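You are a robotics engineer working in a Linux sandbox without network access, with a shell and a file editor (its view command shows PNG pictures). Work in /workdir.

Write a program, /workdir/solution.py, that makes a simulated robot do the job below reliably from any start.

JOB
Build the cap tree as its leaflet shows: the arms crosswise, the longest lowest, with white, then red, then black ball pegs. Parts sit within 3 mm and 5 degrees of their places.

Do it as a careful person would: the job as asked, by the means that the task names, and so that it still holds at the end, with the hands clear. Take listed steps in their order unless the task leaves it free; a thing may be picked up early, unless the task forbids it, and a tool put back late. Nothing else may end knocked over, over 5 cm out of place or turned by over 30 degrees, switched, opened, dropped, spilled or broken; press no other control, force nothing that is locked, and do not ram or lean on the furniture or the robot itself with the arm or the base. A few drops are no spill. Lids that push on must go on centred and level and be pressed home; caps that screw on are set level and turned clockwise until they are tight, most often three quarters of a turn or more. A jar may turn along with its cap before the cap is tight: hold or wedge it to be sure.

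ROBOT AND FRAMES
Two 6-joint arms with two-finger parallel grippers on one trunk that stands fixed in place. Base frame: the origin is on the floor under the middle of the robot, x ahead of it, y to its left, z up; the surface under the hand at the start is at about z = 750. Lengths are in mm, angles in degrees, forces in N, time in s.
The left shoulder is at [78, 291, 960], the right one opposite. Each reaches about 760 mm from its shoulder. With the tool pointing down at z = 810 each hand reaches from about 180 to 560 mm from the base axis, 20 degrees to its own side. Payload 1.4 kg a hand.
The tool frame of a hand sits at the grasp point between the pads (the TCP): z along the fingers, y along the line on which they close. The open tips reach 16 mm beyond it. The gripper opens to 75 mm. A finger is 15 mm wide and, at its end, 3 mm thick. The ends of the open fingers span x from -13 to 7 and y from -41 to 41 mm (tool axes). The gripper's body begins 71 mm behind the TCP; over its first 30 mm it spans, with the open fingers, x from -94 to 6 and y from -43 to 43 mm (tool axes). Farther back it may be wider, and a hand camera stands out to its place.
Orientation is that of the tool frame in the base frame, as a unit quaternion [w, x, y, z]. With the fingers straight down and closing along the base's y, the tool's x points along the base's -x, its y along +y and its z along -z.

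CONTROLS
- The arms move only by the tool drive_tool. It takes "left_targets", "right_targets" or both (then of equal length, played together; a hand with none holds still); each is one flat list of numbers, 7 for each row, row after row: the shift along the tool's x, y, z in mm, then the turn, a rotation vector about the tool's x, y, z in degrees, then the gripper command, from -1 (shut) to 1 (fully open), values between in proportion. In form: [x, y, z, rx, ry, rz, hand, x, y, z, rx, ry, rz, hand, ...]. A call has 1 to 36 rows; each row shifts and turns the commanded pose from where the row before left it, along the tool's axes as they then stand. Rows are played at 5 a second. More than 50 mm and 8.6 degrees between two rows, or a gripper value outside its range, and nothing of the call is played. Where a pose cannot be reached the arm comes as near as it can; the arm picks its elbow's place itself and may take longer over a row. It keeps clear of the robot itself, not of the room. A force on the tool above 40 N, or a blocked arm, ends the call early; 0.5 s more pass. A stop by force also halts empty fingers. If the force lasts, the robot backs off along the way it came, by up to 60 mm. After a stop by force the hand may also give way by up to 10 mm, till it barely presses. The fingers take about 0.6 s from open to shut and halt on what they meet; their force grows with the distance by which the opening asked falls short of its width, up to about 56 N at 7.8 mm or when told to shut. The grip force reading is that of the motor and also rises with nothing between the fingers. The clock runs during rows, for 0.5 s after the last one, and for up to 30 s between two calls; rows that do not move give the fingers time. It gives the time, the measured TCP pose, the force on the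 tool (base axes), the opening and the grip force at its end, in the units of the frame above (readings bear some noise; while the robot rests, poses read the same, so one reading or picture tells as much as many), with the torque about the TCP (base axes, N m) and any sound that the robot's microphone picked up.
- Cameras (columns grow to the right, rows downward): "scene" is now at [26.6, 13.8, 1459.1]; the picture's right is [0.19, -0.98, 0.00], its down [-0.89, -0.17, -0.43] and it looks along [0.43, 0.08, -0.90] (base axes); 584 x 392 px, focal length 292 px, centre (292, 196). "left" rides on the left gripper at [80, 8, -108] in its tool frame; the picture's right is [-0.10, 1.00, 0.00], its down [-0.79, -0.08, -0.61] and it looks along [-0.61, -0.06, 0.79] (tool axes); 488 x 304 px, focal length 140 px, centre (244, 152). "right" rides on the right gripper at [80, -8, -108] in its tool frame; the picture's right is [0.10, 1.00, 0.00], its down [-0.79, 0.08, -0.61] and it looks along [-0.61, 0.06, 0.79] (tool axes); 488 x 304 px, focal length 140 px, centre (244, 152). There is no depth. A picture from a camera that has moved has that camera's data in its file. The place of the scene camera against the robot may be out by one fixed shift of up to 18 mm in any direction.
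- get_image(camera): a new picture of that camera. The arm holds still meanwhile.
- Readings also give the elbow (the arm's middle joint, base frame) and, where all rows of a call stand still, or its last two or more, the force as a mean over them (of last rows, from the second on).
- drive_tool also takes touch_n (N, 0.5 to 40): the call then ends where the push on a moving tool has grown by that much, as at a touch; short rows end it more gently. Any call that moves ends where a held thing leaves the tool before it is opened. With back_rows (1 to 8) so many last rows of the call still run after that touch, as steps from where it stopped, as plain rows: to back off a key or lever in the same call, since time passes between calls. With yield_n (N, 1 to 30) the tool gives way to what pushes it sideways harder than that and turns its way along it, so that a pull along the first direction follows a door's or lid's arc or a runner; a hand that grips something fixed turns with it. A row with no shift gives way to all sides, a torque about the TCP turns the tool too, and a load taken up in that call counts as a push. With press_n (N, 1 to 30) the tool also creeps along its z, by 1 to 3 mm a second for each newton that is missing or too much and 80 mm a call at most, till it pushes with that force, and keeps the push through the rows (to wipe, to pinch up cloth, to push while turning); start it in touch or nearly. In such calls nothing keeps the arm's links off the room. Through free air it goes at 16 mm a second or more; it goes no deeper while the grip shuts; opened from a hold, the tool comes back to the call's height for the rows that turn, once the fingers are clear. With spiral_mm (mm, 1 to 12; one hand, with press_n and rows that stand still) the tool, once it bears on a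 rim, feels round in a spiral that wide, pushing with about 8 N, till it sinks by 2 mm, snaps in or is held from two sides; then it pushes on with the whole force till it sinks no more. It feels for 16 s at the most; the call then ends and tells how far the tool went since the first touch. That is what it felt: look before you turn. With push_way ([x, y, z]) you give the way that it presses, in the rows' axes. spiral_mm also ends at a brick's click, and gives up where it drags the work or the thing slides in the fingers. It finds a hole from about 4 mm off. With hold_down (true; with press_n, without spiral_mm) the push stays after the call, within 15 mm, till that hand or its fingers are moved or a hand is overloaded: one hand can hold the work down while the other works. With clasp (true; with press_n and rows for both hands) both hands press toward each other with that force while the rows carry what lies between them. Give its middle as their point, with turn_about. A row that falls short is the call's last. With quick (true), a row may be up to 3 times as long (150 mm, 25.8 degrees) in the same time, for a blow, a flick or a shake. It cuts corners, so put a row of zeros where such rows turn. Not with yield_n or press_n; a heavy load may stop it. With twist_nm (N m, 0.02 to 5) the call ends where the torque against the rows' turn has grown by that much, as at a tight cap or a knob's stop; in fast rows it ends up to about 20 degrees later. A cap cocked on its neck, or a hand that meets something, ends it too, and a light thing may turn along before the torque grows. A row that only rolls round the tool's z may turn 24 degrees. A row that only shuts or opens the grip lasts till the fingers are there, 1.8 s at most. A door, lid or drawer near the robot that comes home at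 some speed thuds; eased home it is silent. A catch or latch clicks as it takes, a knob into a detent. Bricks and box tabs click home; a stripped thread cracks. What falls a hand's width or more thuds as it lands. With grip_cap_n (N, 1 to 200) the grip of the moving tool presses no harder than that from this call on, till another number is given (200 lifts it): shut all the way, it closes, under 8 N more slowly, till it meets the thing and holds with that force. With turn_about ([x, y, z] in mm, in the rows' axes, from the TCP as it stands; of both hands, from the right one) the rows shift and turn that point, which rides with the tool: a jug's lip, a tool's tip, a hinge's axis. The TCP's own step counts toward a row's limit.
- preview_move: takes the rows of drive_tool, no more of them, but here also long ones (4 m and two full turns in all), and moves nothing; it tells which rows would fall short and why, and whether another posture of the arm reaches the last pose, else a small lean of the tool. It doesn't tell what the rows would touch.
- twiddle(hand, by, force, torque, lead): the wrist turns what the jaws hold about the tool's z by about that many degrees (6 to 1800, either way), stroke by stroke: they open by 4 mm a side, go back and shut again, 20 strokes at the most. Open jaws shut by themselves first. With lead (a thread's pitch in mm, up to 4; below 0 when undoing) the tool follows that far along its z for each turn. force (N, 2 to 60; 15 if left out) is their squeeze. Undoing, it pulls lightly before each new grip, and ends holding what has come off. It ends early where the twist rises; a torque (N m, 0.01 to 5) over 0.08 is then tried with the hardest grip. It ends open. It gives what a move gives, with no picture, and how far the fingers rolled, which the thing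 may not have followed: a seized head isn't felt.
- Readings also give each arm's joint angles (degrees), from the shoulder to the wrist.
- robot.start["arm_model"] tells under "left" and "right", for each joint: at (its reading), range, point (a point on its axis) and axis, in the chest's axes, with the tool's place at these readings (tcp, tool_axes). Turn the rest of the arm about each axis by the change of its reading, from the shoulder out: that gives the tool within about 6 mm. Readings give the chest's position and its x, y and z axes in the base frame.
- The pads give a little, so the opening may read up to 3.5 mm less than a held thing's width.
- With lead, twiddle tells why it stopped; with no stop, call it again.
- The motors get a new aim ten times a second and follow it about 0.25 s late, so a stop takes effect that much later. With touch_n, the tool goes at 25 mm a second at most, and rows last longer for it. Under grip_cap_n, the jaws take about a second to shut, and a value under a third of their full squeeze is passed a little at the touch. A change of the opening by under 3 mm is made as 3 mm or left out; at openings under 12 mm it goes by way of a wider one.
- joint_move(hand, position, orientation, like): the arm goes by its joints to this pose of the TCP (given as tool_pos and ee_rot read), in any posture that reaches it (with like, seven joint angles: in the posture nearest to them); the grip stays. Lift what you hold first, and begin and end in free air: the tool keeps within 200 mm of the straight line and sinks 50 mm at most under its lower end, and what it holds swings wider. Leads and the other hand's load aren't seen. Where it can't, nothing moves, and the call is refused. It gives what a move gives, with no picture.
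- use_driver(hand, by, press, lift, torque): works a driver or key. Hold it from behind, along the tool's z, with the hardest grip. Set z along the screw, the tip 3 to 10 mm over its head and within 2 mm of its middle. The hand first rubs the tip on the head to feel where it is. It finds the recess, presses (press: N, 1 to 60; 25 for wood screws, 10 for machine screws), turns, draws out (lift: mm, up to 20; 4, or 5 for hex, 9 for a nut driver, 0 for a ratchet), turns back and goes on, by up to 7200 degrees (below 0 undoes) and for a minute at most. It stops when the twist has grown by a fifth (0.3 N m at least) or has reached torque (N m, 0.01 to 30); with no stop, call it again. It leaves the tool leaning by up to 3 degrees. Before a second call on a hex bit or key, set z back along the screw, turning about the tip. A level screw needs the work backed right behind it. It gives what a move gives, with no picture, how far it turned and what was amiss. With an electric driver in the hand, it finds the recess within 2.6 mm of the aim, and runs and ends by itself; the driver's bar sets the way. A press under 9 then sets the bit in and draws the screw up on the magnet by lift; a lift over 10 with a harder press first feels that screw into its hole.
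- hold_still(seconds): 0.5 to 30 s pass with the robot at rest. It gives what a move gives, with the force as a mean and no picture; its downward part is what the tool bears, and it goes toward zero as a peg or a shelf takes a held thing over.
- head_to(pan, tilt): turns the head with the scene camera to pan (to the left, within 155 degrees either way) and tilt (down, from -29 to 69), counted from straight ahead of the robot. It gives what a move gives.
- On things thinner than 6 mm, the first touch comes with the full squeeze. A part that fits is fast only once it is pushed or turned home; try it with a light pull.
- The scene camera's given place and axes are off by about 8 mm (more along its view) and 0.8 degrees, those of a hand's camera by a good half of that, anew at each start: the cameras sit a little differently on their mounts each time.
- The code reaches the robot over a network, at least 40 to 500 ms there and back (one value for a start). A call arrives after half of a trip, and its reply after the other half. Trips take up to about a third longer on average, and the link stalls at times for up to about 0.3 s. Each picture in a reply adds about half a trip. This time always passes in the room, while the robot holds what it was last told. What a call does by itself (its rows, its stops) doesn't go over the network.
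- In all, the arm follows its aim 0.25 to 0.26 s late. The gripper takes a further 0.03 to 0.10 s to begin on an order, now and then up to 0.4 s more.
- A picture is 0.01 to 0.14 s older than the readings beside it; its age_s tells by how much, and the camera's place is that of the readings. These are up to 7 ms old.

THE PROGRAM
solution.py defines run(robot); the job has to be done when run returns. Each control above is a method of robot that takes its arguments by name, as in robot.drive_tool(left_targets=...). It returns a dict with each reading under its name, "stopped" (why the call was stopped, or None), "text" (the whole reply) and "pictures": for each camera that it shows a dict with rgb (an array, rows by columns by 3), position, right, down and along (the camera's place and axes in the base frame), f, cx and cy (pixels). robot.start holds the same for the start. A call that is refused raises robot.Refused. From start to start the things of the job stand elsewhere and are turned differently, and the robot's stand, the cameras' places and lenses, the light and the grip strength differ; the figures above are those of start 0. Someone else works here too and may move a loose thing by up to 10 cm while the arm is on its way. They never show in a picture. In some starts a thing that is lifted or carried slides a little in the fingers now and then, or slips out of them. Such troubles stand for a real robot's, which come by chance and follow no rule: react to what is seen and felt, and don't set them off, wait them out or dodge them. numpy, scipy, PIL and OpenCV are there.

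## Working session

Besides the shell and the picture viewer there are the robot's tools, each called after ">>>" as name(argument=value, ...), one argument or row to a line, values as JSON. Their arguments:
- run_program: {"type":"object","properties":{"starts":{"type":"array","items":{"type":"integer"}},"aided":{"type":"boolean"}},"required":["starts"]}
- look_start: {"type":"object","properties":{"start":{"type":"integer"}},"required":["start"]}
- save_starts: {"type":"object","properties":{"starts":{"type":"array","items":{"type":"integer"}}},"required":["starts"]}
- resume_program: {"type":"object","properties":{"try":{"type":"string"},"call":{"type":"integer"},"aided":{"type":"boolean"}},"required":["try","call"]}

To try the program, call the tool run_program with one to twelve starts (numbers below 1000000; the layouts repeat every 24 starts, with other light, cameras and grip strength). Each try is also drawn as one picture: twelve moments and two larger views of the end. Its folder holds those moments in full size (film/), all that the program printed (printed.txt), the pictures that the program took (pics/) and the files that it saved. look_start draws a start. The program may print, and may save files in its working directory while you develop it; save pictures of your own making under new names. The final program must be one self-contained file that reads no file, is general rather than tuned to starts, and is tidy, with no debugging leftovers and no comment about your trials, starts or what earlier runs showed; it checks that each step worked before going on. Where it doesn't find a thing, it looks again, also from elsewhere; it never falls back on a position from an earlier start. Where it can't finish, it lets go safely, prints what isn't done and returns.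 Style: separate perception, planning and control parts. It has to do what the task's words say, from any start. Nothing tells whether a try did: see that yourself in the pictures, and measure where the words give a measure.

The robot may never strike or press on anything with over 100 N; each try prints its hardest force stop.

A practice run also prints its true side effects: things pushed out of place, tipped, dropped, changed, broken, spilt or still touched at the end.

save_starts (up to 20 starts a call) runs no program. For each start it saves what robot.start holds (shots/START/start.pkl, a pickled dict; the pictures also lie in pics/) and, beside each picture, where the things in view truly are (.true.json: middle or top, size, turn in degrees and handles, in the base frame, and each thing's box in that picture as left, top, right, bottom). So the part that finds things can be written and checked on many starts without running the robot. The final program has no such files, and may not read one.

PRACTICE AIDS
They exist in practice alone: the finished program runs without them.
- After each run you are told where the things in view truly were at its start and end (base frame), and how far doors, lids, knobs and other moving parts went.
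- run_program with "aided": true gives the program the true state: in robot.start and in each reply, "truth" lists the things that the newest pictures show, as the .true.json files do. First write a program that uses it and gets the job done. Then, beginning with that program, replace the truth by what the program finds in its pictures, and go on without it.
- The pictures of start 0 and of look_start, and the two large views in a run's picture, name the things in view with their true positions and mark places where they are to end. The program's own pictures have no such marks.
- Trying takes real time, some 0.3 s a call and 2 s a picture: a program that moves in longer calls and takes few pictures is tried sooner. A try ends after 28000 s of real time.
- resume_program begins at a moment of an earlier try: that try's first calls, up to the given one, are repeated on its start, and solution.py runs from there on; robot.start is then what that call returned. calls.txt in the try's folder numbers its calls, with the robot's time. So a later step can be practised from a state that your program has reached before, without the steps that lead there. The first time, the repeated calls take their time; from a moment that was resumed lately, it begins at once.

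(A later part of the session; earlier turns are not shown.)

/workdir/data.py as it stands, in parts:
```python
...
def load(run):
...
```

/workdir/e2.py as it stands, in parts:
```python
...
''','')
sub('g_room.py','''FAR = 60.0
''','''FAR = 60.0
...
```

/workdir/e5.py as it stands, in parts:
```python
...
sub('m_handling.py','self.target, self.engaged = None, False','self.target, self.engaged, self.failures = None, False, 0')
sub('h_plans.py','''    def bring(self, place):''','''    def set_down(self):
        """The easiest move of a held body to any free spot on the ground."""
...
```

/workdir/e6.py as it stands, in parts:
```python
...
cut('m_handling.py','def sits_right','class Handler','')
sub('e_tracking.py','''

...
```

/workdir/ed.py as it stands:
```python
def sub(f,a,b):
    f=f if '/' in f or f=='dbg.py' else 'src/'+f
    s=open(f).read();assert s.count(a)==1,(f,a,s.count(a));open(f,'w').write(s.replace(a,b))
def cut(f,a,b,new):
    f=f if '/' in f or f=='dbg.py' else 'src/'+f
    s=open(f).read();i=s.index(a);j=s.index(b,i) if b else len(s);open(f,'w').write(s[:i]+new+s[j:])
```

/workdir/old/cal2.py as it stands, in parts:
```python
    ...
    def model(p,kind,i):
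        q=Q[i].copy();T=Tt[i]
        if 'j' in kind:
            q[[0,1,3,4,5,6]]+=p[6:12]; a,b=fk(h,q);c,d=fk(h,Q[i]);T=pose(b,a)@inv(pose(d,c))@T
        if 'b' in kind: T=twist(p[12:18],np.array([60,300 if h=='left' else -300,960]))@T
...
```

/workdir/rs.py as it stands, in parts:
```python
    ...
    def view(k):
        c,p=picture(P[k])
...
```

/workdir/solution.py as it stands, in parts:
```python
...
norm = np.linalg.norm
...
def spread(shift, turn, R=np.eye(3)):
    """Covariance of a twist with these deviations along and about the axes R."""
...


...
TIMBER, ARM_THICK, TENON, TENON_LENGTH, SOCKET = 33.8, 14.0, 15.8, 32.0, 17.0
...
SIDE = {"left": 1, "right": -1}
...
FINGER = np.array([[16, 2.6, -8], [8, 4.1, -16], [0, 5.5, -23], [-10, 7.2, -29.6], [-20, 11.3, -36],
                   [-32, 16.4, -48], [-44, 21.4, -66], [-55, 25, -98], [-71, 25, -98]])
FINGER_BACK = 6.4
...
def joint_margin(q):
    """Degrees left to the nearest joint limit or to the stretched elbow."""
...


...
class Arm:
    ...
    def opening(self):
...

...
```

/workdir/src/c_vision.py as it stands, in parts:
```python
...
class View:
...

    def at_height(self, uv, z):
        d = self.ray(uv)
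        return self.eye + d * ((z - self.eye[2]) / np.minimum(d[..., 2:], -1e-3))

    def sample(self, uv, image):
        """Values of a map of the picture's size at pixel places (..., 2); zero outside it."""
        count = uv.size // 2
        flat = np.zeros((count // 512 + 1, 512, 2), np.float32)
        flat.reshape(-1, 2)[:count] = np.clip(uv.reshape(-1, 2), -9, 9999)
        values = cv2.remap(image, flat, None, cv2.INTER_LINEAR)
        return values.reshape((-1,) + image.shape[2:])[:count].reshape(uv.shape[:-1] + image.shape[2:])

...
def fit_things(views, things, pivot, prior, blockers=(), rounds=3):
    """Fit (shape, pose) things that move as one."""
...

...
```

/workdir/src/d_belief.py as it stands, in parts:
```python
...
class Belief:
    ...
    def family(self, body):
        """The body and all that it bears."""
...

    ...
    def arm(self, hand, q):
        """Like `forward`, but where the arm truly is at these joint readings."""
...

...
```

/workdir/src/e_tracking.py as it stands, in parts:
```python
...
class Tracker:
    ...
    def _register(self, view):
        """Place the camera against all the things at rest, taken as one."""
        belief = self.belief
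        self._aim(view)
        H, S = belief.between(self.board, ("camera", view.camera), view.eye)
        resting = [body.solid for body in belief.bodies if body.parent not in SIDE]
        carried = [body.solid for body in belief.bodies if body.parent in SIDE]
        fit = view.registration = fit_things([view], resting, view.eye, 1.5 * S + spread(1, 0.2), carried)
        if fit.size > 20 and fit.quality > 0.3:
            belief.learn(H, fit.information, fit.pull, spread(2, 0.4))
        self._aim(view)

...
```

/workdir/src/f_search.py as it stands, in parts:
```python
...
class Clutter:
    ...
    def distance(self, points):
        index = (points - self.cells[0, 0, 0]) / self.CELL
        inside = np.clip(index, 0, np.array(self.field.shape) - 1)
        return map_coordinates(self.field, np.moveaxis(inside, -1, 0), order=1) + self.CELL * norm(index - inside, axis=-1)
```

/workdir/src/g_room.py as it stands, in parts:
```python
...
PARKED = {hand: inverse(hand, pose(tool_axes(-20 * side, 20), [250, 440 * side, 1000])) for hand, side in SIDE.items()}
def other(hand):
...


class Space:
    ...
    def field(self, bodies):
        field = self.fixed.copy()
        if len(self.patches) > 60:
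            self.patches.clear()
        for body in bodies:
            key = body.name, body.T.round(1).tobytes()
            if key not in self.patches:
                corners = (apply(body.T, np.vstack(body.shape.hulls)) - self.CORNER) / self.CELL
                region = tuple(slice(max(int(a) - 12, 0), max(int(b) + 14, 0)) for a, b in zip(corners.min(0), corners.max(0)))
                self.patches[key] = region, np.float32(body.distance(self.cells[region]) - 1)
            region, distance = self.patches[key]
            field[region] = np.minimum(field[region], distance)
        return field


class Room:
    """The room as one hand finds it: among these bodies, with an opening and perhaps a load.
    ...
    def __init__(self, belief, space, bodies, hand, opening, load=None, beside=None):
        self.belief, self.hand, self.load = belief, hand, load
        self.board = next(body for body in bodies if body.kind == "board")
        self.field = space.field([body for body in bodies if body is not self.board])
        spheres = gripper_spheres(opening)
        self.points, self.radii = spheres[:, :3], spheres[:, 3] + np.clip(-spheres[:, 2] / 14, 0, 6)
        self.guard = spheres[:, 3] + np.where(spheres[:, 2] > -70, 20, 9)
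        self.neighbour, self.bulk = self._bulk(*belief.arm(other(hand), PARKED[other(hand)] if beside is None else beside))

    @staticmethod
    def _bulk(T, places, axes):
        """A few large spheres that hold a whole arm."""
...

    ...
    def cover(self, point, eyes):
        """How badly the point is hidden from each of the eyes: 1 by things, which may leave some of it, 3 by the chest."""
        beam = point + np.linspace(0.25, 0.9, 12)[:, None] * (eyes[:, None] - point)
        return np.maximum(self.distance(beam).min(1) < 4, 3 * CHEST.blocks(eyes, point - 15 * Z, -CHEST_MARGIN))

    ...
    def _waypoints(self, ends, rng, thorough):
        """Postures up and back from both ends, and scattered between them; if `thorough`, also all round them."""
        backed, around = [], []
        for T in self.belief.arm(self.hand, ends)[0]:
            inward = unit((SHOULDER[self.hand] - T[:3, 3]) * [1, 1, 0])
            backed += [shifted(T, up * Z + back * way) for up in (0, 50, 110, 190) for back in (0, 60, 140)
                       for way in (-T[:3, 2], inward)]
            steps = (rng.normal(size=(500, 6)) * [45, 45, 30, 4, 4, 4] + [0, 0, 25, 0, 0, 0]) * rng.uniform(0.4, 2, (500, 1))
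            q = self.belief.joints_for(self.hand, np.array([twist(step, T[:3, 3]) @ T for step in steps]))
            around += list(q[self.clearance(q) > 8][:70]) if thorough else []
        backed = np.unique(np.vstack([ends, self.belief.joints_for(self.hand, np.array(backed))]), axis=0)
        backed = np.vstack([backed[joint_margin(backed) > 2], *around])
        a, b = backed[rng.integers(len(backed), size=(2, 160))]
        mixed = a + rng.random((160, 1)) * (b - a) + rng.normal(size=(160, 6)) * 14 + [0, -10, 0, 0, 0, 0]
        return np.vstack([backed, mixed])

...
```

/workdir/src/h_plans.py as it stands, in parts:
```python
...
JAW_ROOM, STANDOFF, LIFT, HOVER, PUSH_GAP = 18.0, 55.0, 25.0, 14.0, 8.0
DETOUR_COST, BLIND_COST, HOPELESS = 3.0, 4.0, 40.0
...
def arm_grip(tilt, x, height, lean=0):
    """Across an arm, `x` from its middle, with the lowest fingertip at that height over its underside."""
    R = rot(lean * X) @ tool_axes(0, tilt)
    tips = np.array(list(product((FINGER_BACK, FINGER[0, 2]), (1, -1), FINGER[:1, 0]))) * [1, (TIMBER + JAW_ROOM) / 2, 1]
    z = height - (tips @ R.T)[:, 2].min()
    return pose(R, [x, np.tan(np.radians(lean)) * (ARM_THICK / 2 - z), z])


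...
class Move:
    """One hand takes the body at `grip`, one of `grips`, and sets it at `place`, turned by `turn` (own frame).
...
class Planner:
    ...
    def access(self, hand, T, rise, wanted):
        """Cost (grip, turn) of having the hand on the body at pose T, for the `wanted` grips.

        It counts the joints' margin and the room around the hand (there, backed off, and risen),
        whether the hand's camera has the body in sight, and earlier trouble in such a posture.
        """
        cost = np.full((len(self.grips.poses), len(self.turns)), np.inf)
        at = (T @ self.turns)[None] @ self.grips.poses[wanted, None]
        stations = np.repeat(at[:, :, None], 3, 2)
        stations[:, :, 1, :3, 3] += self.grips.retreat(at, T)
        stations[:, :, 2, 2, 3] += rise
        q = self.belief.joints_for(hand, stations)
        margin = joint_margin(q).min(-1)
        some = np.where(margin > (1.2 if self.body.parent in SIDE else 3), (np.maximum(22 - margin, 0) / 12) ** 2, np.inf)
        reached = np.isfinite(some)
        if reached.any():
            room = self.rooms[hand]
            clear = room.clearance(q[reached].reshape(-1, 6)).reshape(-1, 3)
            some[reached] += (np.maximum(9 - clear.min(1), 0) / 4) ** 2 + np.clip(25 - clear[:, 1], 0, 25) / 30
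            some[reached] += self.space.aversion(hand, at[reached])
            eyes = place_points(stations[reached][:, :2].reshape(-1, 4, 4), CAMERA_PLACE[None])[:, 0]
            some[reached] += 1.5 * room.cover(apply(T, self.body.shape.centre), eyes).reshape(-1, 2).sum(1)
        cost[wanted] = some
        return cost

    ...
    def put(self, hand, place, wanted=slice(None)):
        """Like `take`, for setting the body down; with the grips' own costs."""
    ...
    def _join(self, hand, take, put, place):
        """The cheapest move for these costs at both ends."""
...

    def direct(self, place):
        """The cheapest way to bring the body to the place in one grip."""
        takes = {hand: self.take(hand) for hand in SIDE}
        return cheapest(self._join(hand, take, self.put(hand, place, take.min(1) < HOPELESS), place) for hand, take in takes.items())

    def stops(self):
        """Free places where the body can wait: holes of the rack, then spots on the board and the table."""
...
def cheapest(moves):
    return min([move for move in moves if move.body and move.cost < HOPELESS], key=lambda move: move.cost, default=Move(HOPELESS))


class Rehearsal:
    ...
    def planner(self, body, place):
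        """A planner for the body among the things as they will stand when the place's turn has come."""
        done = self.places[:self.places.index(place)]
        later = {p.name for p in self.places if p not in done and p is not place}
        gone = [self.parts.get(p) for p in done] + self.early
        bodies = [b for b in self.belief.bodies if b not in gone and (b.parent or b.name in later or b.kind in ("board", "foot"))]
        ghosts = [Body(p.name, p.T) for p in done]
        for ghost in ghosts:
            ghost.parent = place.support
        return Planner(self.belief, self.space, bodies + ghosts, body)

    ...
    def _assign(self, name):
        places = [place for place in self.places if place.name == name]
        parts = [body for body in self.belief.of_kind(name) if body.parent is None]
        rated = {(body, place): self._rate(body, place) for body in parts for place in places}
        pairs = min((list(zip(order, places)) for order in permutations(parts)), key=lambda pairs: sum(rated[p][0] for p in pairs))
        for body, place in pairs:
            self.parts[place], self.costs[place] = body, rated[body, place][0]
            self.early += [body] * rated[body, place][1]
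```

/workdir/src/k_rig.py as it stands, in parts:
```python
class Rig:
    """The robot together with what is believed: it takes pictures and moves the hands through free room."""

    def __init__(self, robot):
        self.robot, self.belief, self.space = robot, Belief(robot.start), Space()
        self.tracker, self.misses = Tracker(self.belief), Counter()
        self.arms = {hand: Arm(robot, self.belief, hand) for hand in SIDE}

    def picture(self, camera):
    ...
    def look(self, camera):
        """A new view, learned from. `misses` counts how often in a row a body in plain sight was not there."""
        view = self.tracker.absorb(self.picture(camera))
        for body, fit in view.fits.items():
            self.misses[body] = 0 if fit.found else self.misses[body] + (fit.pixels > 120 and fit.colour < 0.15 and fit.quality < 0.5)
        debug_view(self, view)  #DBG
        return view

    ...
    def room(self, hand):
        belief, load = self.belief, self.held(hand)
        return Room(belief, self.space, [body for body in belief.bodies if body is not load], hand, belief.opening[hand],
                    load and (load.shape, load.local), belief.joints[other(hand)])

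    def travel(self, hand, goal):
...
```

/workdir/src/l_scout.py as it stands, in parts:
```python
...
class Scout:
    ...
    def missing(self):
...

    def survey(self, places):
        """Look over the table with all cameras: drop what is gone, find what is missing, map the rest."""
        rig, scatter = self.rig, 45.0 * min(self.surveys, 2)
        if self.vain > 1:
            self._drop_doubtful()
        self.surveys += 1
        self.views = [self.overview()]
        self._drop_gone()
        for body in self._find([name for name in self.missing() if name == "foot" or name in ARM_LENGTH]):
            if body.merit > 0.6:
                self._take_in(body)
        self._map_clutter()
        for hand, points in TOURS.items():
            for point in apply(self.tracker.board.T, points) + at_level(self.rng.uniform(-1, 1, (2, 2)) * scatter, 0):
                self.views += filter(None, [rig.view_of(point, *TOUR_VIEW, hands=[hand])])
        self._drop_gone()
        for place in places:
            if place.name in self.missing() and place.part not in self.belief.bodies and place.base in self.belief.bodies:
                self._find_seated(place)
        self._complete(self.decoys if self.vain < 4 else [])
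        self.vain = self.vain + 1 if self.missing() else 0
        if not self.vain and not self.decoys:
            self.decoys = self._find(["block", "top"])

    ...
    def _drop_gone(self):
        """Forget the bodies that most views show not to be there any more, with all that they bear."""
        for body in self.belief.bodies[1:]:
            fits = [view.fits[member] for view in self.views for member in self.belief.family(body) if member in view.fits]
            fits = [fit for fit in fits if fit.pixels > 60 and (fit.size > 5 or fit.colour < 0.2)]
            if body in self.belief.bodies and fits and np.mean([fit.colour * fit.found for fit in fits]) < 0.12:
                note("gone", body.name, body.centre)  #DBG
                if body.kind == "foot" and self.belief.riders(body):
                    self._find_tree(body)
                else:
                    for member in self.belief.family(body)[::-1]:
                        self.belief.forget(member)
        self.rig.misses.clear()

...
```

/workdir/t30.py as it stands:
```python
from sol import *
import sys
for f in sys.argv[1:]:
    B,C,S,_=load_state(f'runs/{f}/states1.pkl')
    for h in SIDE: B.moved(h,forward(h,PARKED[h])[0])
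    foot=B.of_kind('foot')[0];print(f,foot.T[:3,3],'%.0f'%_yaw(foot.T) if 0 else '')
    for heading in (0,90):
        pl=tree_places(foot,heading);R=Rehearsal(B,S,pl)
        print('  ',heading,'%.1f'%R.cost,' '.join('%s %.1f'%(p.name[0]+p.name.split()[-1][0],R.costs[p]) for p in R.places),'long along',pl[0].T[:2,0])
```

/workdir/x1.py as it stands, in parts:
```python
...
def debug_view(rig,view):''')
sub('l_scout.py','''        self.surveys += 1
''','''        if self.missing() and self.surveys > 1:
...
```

```bash
cd /workdir && sed -n '1,/^class Clutter/p' src/f_search.py; sed -n '/^class Fit/,$p' src/c_vision.py
```

```text
# =============================================================================
# Perception: finding things whose place is not known
# =============================================================================

TABLE_AREA = np.array([[100.0, -720], [860, 720]])
# For each kind: the radius of the blob that it makes, that blob's heights over the table, how far
# the part's middle may be from the blob (own axes), and the part's tilt when it lies.
BLOBS = {"foot": (75, (33,), (8, 8, 0), 0), "arm": (17, (15,), (110, 0, 0), 0),
         "block": (19, (17, 30, 45, 60), (0, 0, 22), 90), "top": (22, (24, 36, 50, 64), (0, 0, 16), 82),
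         "peg": (18, (19, 30, 42, 54), (0, 0, 0), 73)}


# The clear box shows mainly by the caps in it; its middle is about this far from their nearest corner.
CLEAR_BOX = Shape(tray(326, 186, 30, 0, 40) + tray(346, 208, 33, 40, 90) + tray(371, 237, 36, 90, 110))
BOX_MIDDLE = np.array([99.0, 60.0])


def area_grid(cell):
    return np.stack(np.meshgrid(*(np.arange(*ends, cell) for ends in TABLE_AREA.T), indexing="ij"), -1)


def find_board(view):
    """The board's pose: the warm-coloured rectangle on the table, its rack told by the edges."""
    cell, grid = 5.0, area_grid(5.0)
    warmth = view.tones[..., 1] - view.tones[..., 2]
    vote = np.float32(np.where(warmth - np.median(warmth) > 0.22, 1, -1) * view.free)
    vote = view.sample(view.project(at_level(grid, BOARD_Z))[0], vote)
    around = at_level(np.stack(np.mgrid[-80:81, -80:81], -1) * cell, 4)
    guesses = []
    for yaw in range(0, 180, 2):
        outside = SHAPES["board"].distance(around @ rot(yaw * Z))
        match = cv2.filter2D(vote, -1, np.float32(np.where(outside < 0, 1, -1.0 * (outside < 25))),
                             borderType=cv2.BORDER_CONSTANT)
        guesses.append((match.max(), yaw, *grid.reshape(-1, 2)[match.argmax()]))
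    _, yaw, x, y = max(guesses)
    fits = []
    for T in (pose(rot((yaw + half) * Z), [x, y, TABLE_Z]) for half in (0, 180)):
        fit = fit_things([view], [(SHAPES["board"], T)], T[:3, 3], spread((8, 8, 10), (1, 1, 2)))
        fits.append((fit.score, fit.quality, fit.motion @ T))
    _, quality, T = max(fits, key=lambda f: f[0])
    return T if quality > 0.4 else None


def rest_spread(body):
    """How unsure the pose of a newly found body is, about its centre."""
    if body.kind == "arm":
        return spread(4, (4, 1, 1), body.T[:3, :3])
    if angle(body.axis, Z) > 25:
        return spread(3, 9)
    return spread(3, (1, 1, 15))


class Search:
    """Looks for parts in several views at once, wherever the known bodies do not explain the pixels."""

    def __init__(self, views, known):
        self.views, self.known, self.rng = views, list(known), np.random.default_rng(0)
        parts = [body for body in known if body.kind != "board"]
        self.open = [np.float32(view.free * (view.depth_map(parts, 2) == 0)) for view in views]

    def candidates(self, name, suspect=None):
        """The likeliest places of such a part, or those near a suspect, as bodies with a `merit` between 0 and 1."""
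        model = Body(name, np.eye(4))
        self.maps = [np.dstack([view.shares[model.colour] * part, part]) for view, part in zip(self.views, self.open)]
        seeds = list(islice(self._seeds(model, suspect), 2 if suspect else 12)) * (3 if suspect else 1)
        found, best = [], 0.0
        if suspect and suspect.name == name:
            found.append((self._rate(model, self._polish(suspect, 0).T[None])[0], suspect.T))
        for seed in seeds:
            merit, T = self._grow(model, seed, 0.7 * best)
            found.append((merit, T))
            best = max(best, merit)
        return [self._polish(Body(name, T), merit) for merit, T in found if merit > max(0.25, 0.7 * best)]

    def _contrast(self, inner, outer, clear, radius):
        """Mean over the views of how much more the inner points show the colour than those around.

        `outer(view)` gives the points around, `clear(view, points)` which of them count.
        """
        total, weight = 0.0, 0.3
        for view, colour in zip(self.views, self.maps):
            uv, depth = view.project(inner)
            inside = view.sample(uv, colour).mean(1) * (depth.min(1) > 20)[:, None]
            around = outer(view)
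            counts = clear(view, around)[..., None]
            beside = (view.sample(view.project(around)[0], colour) * counts).sum(1)
            trust = inside[:, 1] * np.sqrt(np.minimum(radius * view.f / np.maximum(depth[:, 0], 20) / 8, 2))
            total += trust * (inside[:, 0] / (inside[:, 1] + 1e-3) - beside[:, 0] / (beside[:, 1] + 1e-3))
            weight += trust
        return total / weight

    def _seeds(self, model, suspect):
        """Places where the views agree on a blob of the part's colour, the clearest first."""
        radius, heights = BLOBS[model.kind][:2]
        xy = area_grid(10.0).reshape(-1, 2)
        if suspect:
            xy = xy[norm(xy - suspect.centre[:2], axis=1) < 45]
        centres = np.vstack([at_level(xy, TABLE_Z + height) for height in heights])

        def halo(view):
            spokes = np.cross((centres - view.eye)[:, None], ring(8) @ view.T[:3, :3].T)
            return centres[:, None] + 1.6 * radius * spokes / (norm(spokes, axis=2, keepdims=True) + 1e-6)

        merit = self._contrast(centres[:, None] + 0.5 * radius * ring(5), halo,
                               lambda view, points: np.ones(points.shape[:2]), radius)
        while merit.max(initial=0) > 0.15:
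            seed = centres[merit.argmax()]
            merit[norm(centres[:, :2] - seed[:2], axis=1) < 2.2 * radius] = 0
            yield seed

    def _rate(self, model, T):
        """How well the part at each of the poses covers a blob of its colour."""
        shape = model.shape
        some = np.linspace(0, len(shape.skin) - 1, 70).astype(int)
        shell = (shape.skin + 7 * shape.normals)[some]

        def off_the_outline(view, _):
            eyes = np.repeat(((view.eye - T[:, :3, 3])[:, None] @ T[:, :3, :3])[:, 0], len(shell), 0)
            far = 2 * np.tile(shell, (len(T), 1)) - eyes
            return ~shape.blocks(far, eyes, -2).reshape(len(T), -1)

        merit = self._contrast(place_points(T, (shape.skin - 1.5 * shape.normals)[some]),
                               lambda view: place_points(T, shell), off_the_outline, BLOBS[model.kind][0])
        corners = place_points(T, np.vstack(shape.hulls))
        lowest = corners[np.arange(len(T)), corners[..., 2].argmin(1)]
        height = lowest[:, 2] - TABLE_Z
        afloat = np.min([height] + [body.distance(lowest) for body in self.known], 0)
        leaning = (T[:, 2, 2] < 0.98) & (np.abs(T[:, 2, 2] - np.cos(np.radians(BLOBS[model.kind][3]))) > 0.17)
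        return merit - np.maximum(-2 - height, 0) / 40 - np.clip(afloat - 2, 0, 20) / 80 - 0.05 * leaning

    def _grow(self, model, seed, hopeless):
        """The best pose near a seed and its merit, by breeding guesses."""
        rng, n, middle = self.rng, 240, model.shape.centre
        _, _, core, lying = BLOBS[model.kind]
        rise = np.array([1, 1, len(self.views) > 1])
        R = (spin(2, rng.random(n) * 360) @ spin(1, rng.choice([0, 1, 1, 0.7], n) * lying)
             @ spin(2, rng.choice([0, 0, 30, 60], n)* (lying > 0)))
        centres = seed + (R @ (rng.uniform(-1, 1, (n, 3)) * core)[..., None])[..., 0] + rng.normal(size=(n, 3)) * 3 * rise
        if not lying:
            centres[:, 2] = BOARD_Z + middle[2]
        merit = self._rate(model, poses(R, centres - R @ middle))
        for scale in (1.0, 0.8, 0.6, 0.45, 0.3, 0.2):
            parents = np.argsort(-merit)[:10]
            if scale < 1 and merit.max() < hopeless * (1 - scale / 3):
                break
            k = np.repeat(parents, 9)
            tilted = R[k, 2, 2] < 0.99
            turn = rng.normal(size=(len(k), 3)) * scale * 700 / model.shape.radius * np.c_[tilted, tilted, 1 + 0 * k] / 1.5
            half_turn = spin(2, 180.0 * (tilted & (rng.random(len(k)) < 0.1)))
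            step = (R[k] @ (rng.normal(size=(len(k), 3)) * (4 + np.array(core) / 4) * scale)[..., None])[..., 0]
            R = np.vstack([R[parents], half_turn @ Rotation.from_rotvec(turn, degrees=True).as_matrix() @ R[k]])
            centres = np.vstack([centres[parents], centres[k] + step * rise])
            merit = np.r_[merit[parents], self._rate(model, poses(R, centres - R @ middle)[len(parents):])]
        return merit.max(), poses(R, centres - R @ middle)[merit.argmax()]

    def _polish(self, body, colour_merit):
        """Fit a candidate to the edges; one with a square section from several turns."""
        blockers, fits = [other.solid for other in self.known], []
        for turn in (0, 22, 45, 67) if body.kind in ("foot", "block", "top") else (0,):
            T = body.T @ pose(rot(turn * Z))
            fit = fit_things(self.views, [(body.shape, T)], body.centre, rest_spread(body), blockers)
            fits.append((fit.score, fit.quality, fit.motion @ T))
        score, quality, T = max(fits, key=lambda f: f[0])
        body = Body(body.name, T)
        body.merit, body.score = (colour_merit + quality) / 2, score * colour_merit
        body.detail = (colour_merit, quality, score)  #DBG
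        return body


def overlap(a, b):
    return b.kind != "board" and (b.distance(apply(a.T, a.shape.skin - 6 * a.shape.normals)) < 0).mean() > 0.08


def rank_parts(views, known, names, suspect=None):
    """Candidates for the named parts, no two in one place, the clearest first."""
    search, kept = Search(views, known), []
    candidates = [body for name in sorted(set(names)) for body in search.candidates(name, suspect)]
    for body in sorted(candidates, key=lambda b: -b.score):
        if not any(overlap(body, other) for other in kept + search.known):
            kept.append(body)
    kept.sort(key=lambda b: -b.merit)
    note("   cands", *["%s(%d,%d,%d t%d) %.2f %.2f %d;" % (c.name, *c.centre, angle(c.axis, Z), *c.detail) for c in kept])  #DBG
    return kept


def find_parts(views, known, names, least=0.4):
    """Bodies for as many of the named parts as the views show."""
    names, found = list(names), []
    while names:
        candidates, before = rank_parts(views, known + found, names), len(found)
        for body in candidates:
            if body.merit > max(least, candidates[0].merit - 0.15) and body.name in names:
                names.remove(body.name)
                found.append(body)
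        if len(found) == before:
            break
    return found


def find_box(views, middle):
    """The pose of the clear box near this guess, by the dark line round its lid."""
    def grid(rows, columns):
        return 2.0 * np.stack(np.mgrid[-rows:rows + 1, -columns:columns + 1], -1)

    lines, points, shifts = 0, at_level(middle + grid(135, 110), TABLE_Z + 100), grid(30, 30)
    for view in views:
        fine = view.tones[..., 0] - cv2.GaussianBlur(view.tones[..., 0], (0, 0), 2)
        lines += view.sample(view.project(points)[0], np.clip(fine, -0.03, 0.03) * view.free)
    guesses = []
    for yaw in range(-14, 15):
        off = (norm(np.maximum(np.abs(grid(105, 80) @ rot(yaw * Z)[:2, :2]) - [141, 74], 0), axis=-1) - 36) / 4
        match = cv2.matchTemplate(np.float32(lines), np.float32((off ** 2 - 1) * np.exp(-off ** 2 / 2)), cv2.TM_CCORR)
        match -= (norm(shifts, axis=-1) / 13) ** 2 + (yaw / 5) ** 2
        guesses.append((match.max(), yaw, *shifts.reshape(-1, 2)[match.argmax()]))
    _, yaw, *shift = max(guesses)
    return pose(rot(yaw * Z), [*middle + shift, TABLE_Z])


class Clutter:
class Fit:
    """The motion that lays an outline onto the edges in some views, within a prior covariance.

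    `outline(view, motion)` gives the visible pieces after that motion. The result is `motion` and
    its `twist` about the pivot, the views' `information` on it, and `quality`, the matched share.
    """

    def __init__(self, views, outline, pivot, prior, rounds=3):
        L, z = np.linalg.cholesky(prior + 1e-6 * np.eye(6)), np.zeros(6)
        self.quality = self.size = self.score = self.surprise = 0.0
        self.twist, self.motion = np.zeros(6), np.eye(4)
        self.information, self.pull = np.zeros((6, 6)), np.zeros(6)
        for turn in range(rounds):
            edges = [Edges(view, *outline(view, twist(L @ z, pivot))) for view in views]
            weight = np.concatenate([e.weight for e in edges])
            if weight.sum() < 3:
                return
            J = np.vstack([e.jacobian(pivot + (L @ z)[:3]) for e in edges]) @ L
            z, curvature, match = self._solve(edges, weight, J, z, wide=turn == 0)
        back = np.linalg.inv(L)
        self.twist, self.motion = L @ z, twist(L @ z, pivot)
        self.information, self.pull = back.T @ curvature @ back, back.T @ (curvature @ z + z)
        self.size, self.surprise = weight.sum(), norm(z)
        self.quality = match @ weight / self.size
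        self.score = np.log((CLUTTER + match) / (CLUTTER + 0.3)) @ weight - z @ z / 2

    def misfit(self, covariance):
        """How many deviations the fitted twist is from none at all, if this covariance is allowed for."""
        weighted = np.linalg.solve(np.eye(6) + self.information @ covariance, self.information @ self.twist)
        return np.sqrt(max(self.twist @ weighted, 0))

    @staticmethod
    def _solve(edges, w, J, z, wide):
        scatter = np.percentile(norm(J, axis=1), 70) if wide else 0
        peaks = [e.peaks(np.ceil(np.clip(3 * scatter, 4, 45)), 8 if scatter > 2 else 3) for e in edges]
        place, strength = (np.vstack(part) for part in zip(*peaks))
        place = place + (J @ z)[:, None]

        def likeness(guesses, blur):
            return strength * np.exp(-0.5 * (((guesses @ J.T)[..., None] - place) / blur) ** 2)

        def merit(guesses, blur):
            return np.log(CLUTTER + likeness(guesses, blur).max(2)) @ w - 0.5 * (guesses ** 2).sum(1)

        guesses, blurs = z[None], [1.1, 0.9, 0.7, 0.6, 0.5, 0.5]
        if scatter > 0.8:
            blur = np.clip(scatter / 3, 1, 3)
            guesses = np.random.default_rng(0).normal(size=(int(np.clip(40 * scatter ** 2, 60, 1500)), 6))
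            guesses[0] = z
            merits = np.concatenate([merit(part, blur) for part in np.array_split(guesses, 10)])
            guesses, blurs = guesses[np.argsort(-merits)[:20]], np.geomspace(blur, 0.6, 8)
        for blur in blurs:
            share = likeness(guesses, blur)
            share *= (w / blur ** 2)[:, None] / (CLUTTER + share.sum(2, keepdims=True))
            curvature = (J.T * share.sum(2)[:, None]) @ J
            guesses = np.linalg.solve(curvature + np.eye(6), ((share * place).sum(2) @ J)[..., None])[..., 0]
        k = np.argmax(merit(guesses, 0.7))
        return guesses[k], curvature[k], likeness(guesses[k:k + 1], 0.7)[0].max(1)


def fit_things(views, things, pivot, prior, blockers=(), rounds=3):
    """Fit (shape, pose) things that move as one."""
    def outline(view, motion):
        return view.outline([(shape, motion @ T) for shape, T in things], blockers)

    return Fit(views, outline, pivot, prior, rounds)
```

```bash
cd /workdir && export OMP_NUM_THREADS=1 && python3 - <<'EOF'
from ed import *
sub('f_search.py','n)* (lying > 0)))','n) * (lying > 0)))')
sub('f_search.py','''        centres = seed + (R @ (rng.uniform(-1, 1, (n, 3)) * core)[..., None])[..., 0] + rng.normal(size=(n, 3)) * 3 * rise
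''','''        centres = seed + (R @ (rng.uniform(-1, 1, (n, 3)) * core)[..., None])[..., 0]
        centres += rng.normal(size=(n, 3)) * 3 * rise
''')
sub('f_search.py','''            turn = rng.normal(size=(len(k), 3)) * scale * 700 / model.shape.radius * np.c_[tilted, tilted, 1 + 0 * k] / 1.5
''','''            axes = np.c_[tilted, tilted, np.ones(len(k))]
            turn = rng.normal(size=(len(k), 3)) * axes * scale * 470 / model.shape.radius
''')
sub('f_search.py','''        return map_coordinates(self.field, np.moveaxis(inside, -1, 0), order=1) + self.CELL * norm(index - inside, axis=-1)
''','''        beyond = self.CELL * norm(index - inside, axis=-1)
        return map_coordinates(self.field, np.moveaxis(inside, -1, 0), order=1) + beyond
''')
sub('f_search.py','''         "peg": (18, (19, 30, 42, 54), (0, 0, 0), 73)}


# The clear''','''         "peg": (18, (19, 30, 42, 54), (0, 0, 0), 73)}
# The clear''')
sub('g_room.py','''                region = tuple(slice(max(int(a) - 12, 0), max(int(b) + 14, 0)) for a, b in zip(corners.min(0), corners.max(0)))
''','''                ends = np.maximum(np.int32([corners.min(0), corners.max(0)]) + [[-12], [14]], 0)
                region = tuple(map(slice, *ends))
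''')
sub('g_room.py','''        self.neighbour, self.bulk = self._bulk(*belief.arm(other(hand), PARKED[other(hand)] if beside is None else beside))
''','''        beside = PARKED[other(hand)] if beside is None else beside
        self.neighbour, self.bulk = self._bulk(*belief.arm(other(hand), beside))
''')
sub('g_room.py','''"""How badly the point is hidden from each of the eyes: 1 by things, which may leave some of it, 3 by the chest."""''','''"""How badly the point is hidden from each of the eyes: 1 by things, 3 by the robot's chest."""''')
sub('g_room.py','''            steps = (rng.normal(size=(500, 6)) * [45, 45, 30, 4, 4, 4] + [0, 0, 25, 0, 0, 0]) * rng.uniform(0.4, 2, (500, 1))
''','''            steps = rng.normal([0, 0, 25, 0, 0, 0], [45, 45, 30, 4, 4, 4], (500, 6)) * rng.uniform(0.4, 2, (500, 1))
''')
sub('h_plans.py','''    tips = np.array(list(product((FINGER_BACK, FINGER[0, 2]), (1, -1), FINGER[:1, 0]))) * [1, (TIMBER + JAW_ROOM) / 2, 1]
''','''    reach = (TIMBER + JAW_ROOM) / 2
    tips = np.array(list(product((FINGER_BACK, FINGER[0, 2]), (reach, -reach), FINGER[:1, 0])))
''')
sub('h_plans.py','''        margin = joint_margin(q).min(-1)
        some = np.where(margin > (1.2 if self.body.parent in SIDE else 3), (np.maximum(22 - margin, 0) / 12) ** 2, np.inf)
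''','''        margin, least = joint_margin(q).min(-1), 1.2 if self.body.parent in SIDE else 3
        some = np.where(margin > least, (np.maximum(22 - margin, 0) / 12) ** 2, np.inf)
''')
sub('h_plans.py','''        return cheapest(self._join(hand, take, self.put(hand, place, take.min(1) < HOPELESS), place) for hand, take in takes.items())
''','''        return cheapest(self._join(hand, take, self.put(hand, place, take.min(1) < HOPELESS), place)
                        for hand, take in takes.items())
''')
sub('h_plans.py','''    return min([move for move in moves if move.body and move.cost < HOPELESS], key=lambda move: move.cost, default=Move(HOPELESS))
''','''    moves = [move for move in moves if move.body and move.cost < HOPELESS]
    return min(moves, key=lambda move: move.cost, default=Move(HOPELESS))
''')
sub('h_plans.py','''        later = {p.name for p in self.places if p not in done and p is not place}
''','''        staying = {"board", "foot"} | {p.name for p in self.places if p not in done and p is not place}
''')
sub('h_plans.py','''(b.parent or b.name in later or b.kind in ("board", "foot"))]''','''(b.parent or b.name in staying)]''')
sub('h_plans.py','''        pairs = min((list(zip(order, places)) for order in permutations(parts)), key=lambda pairs: sum(rated[p][0] for p in pairs))
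        for body, place in pairs:
''','''        pairings = [list(zip(order, places)) for order in permutations(parts)]
        for body, place in min(pairings, key=lambda pairs: sum(rated[pair][0] for pair in pairs)):
''')
sub('k_rig.py','''            self.misses[body] = 0 if fit.found else self.misses[body] + (fit.pixels > 120 and fit.colour < 0.15 and fit.quality < 0.5)
''','''            absent = fit.pixels > 120 and fit.colour < 0.15 and fit.quality < 0.5
            self.misses[body] = 0 if fit.found else self.misses[body] + absent
''')
sub('k_rig.py','''        return Room(belief, self.space, [body for body in belief.bodies if body is not load], hand, belief.opening[hand],
                    load and (load.shape, load.local), belief.joints[other(hand)])
''','''        return Room(belief, self.space, [body for body in belief.bodies if body is not load], hand,
                    belief.opening[hand], load and (load.shape, load.local), belief.joints[other(hand)])
''')
sub('l_scout.py','''        for place in places:
            if place.name in self.missing() and place.part not in self.belief.bodies and place.base in self.belief.bodies:
''','''        for place in places:
            known = self.belief.bodies
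            if place.name in self.missing() and place.part not in known and place.base in known:
''')
sub('l_scout.py','''            fits = [view.fits[member] for view in self.views for member in self.belief.family(body) if member in view.fits]
''','''            family = self.belief.family(body)
            fits = [view.fits[member] for view in self.views for member in family if member in view.fits]
''')
sub('l_scout.py','for member in self.belief.family(body)[::-1]:','for member in family[::-1]:')
cut('c_vision.py','    def at_height(self, uv, z):','    def sample(self','')
sub('c_vision.py','self.score = self.surprise = 0.0','self.score = 0.0')
sub('c_vision.py','self.size, self.surprise = weight.sum(), norm(z)','self.size = weight.sum()')
sub('e_tracking.py','''        fit = view.registration = fit_things([view], resting, view.eye, 1.5 * S + spread(1, 0.2), carried)
''','''        fit = fit_things([view], resting, view.eye, 1.5 * S + spread(1, 0.2), carried)
        view.registration = fit  #DBG
''')
sub('k_rig.py','class Rig:','''# =============================================================================
# Control: the robot as a whole
# =============================================================================

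class Rig:''')
EOF
python3 build.py final && python3 lint.py solution.py x; python3 build.py; python3 t30.py 021_start22; cat build.py; cat src/d_belief.py | sed -n '82,181p'
```

```text
attr? room.min 1591
attr? room.argmax 2421
attr? (share * place).sum 663
unused ['__init__', 'run']
long []
021_start22 [444.7  53.5 758.5] 
   0 32.3 la 0.2 bb 0.1 wp 1.1 wp 0.0 ma 5.1 bb 8.3 rp 6.4 rp 0.0 sa 2.2 tt 2.9 bp 1.9 bp 4.1 long along [ 0.9 -0.3]
   90 30.1 la 0.8 bb 0.1 wp 0.0 wp 0.0 ma 0.3 bb 7.4 rp 6.4 rp 1.7 sa 7.0 tt 2.9 bp 1.8 bp 1.8 long along [0.3 0.9]
import glob,sys,re
"""build.py [extra.py ...]: dev build keeps the DEBUG lines; 'final' strips them."""
src=''.join(open(f).read() for f in sorted(glob.glob('/workdir/src/[a-z]_*.py')))
args=sys.argv[1:]
if args==['final']:
    src=''.join(l for l in src.splitlines(True) if not l.rstrip().endswith('#DBG'))
    open('/workdir/solution.py','w').write(src.rstrip()+'\n')
else:
    src+='\n'+open('/workdir/dbg.py').read()
    open('/workdir/sol.py','w').write(src)
    open('/workdir/solution.py','w').write(src+''.join('\n'+open(f).read() for f in args))

    def of_kind(self, name):
        return [body for body in self.bodies if name in (body.name, body.kind)]

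    def riders(self, parent):
        return [body for body in self.bodies if body.parent == parent]

    # ---- the arms

    def read(self, reply):
        for hand in SIDE:
            self.opening[hand] = reply[f"{hand}_finger_gap"]
            self.moved(hand, tool_reading(reply, hand))

    def moved(self, hand, reading):
        q, drift = inverse(hand, reading), self.slots[hand, "drift"]
        keep = np.exp(-norm(q - self.joints.get(hand, q)) / 30)
        self.P[drift] *= keep
        self.P[:, drift] *= keep
        self.P[drift, drift] += (1 - keep ** 2) * ARM_ERRORS["drift"]
        self.error[hand, "drift"] *= keep
        self.joints[hand] = q
        self._refresh()

    def _ends(self, hand):
        return (twist(self.error[hand, "base"], SHOULDER[hand]),
                twist(self.error[hand, "flange"] + self.error[hand, "drift"], ORIGIN))

    def arm(self, hand, q):
        """Like `forward`, but where the arm truly is at these joint readings."""
        base, flange = self._ends(hand)
        T, places, axes = forward(hand, q + self.error[hand, "joints"])
        return base @ T @ flange, apply(base, places), axes @ base[:3, :3].T

    def joints_for(self, hand, T):
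        """The joint readings at which the tool truly is at T."""
        base, flange = self._ends(hand)
        return inverse(hand, inv(base) @ T @ inv(flange)) - self.error[hand, "joints"]

    # ---- frames

    def frame(self, frame):
        if frame is None:
            return np.eye(4)
        if isinstance(frame, Body):
            return self.frame(frame.parent) @ frame.local
        if frame in SIDE:
            return self.arm(frame, self.joints[frame])[0]
        name = frame[1]
        return self.frame(name if name in SIDE else None) @ self.mount[name] @ twist(self.error[name, "mount"], ORIGIN)

    def sway(self, frame, pivot):
        """The frame's twist about the pivot for each error term."""
        H = np.zeros((6, len(self.P)))
        if isinstance(frame, Body):
            H = self.sway(frame.parent, pivot)
            H[:, self.slots[frame]] = to_base(frame.T, frame.shape.centre, pivot)
        elif frame in SIDE:
            T, places, axes = self.arm(frame, self.joints[frame])
            H[:, self.slots[frame, "base"]] = carry_over(pivot - SHOULDER[frame])
            H[:, self.slots[frame, "joints"]] = np.c_[np.radians(np.cross(axes, pivot - places)), axes].T
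            H[:, self.slots[frame, "flange"]] = H[:, self.slots[frame, "drift"]] = to_base(T, ORIGIN, pivot)
        elif frame is not None:
            name = frame[1]
            H = self.sway(name if name in SIDE else None, pivot)
            H[:, self.slots[name, "mount"]] = to_base(self.frame(frame), ORIGIN, pivot)
        return H

    def between(self, frame, other, pivot):
        """Sway and covariance of one frame against another."""
        H = self.sway(frame, pivot) - self.sway(other, pivot)
        return H, H @ self.P @ H.T

    def _refresh(self):
        for body in self.bodies:
            body.T = self.frame(body)

    # ---- learning

    def learn(self, H, information, pull, floor):
        """Take in a measured twist H x, given in information form, with a floor under its noise."""
        soften = np.linalg.inv(np.eye(len(H)) + information @ floor)
        information, pull = soften @ information, soften @ pull
        gain = self.P @ H.T @ np.linalg.inv(np.eye(len(H)) + information @ H @ self.P @ H.T)
        change = gain @ pull
        self.P = self.P - gain @ information @ H @ self.P
        self.P = (self.P + self.P.T) / 2
        for key, slot in self.slots.items():
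            if isinstance(key, Body):
                key.local = key.local @ twist(change[slot], key.shape.centre)
            else:
                self.error[key] += change[slot]
        self._refresh()

    def settle(self, H, values, deviations):
        """Take in that H x has these values, each within its deviation."""
        weights = np.diag(np.asarray(deviations, float) ** -2)
        self.learn(H, weights, weights @ values, 0 * weights)
```

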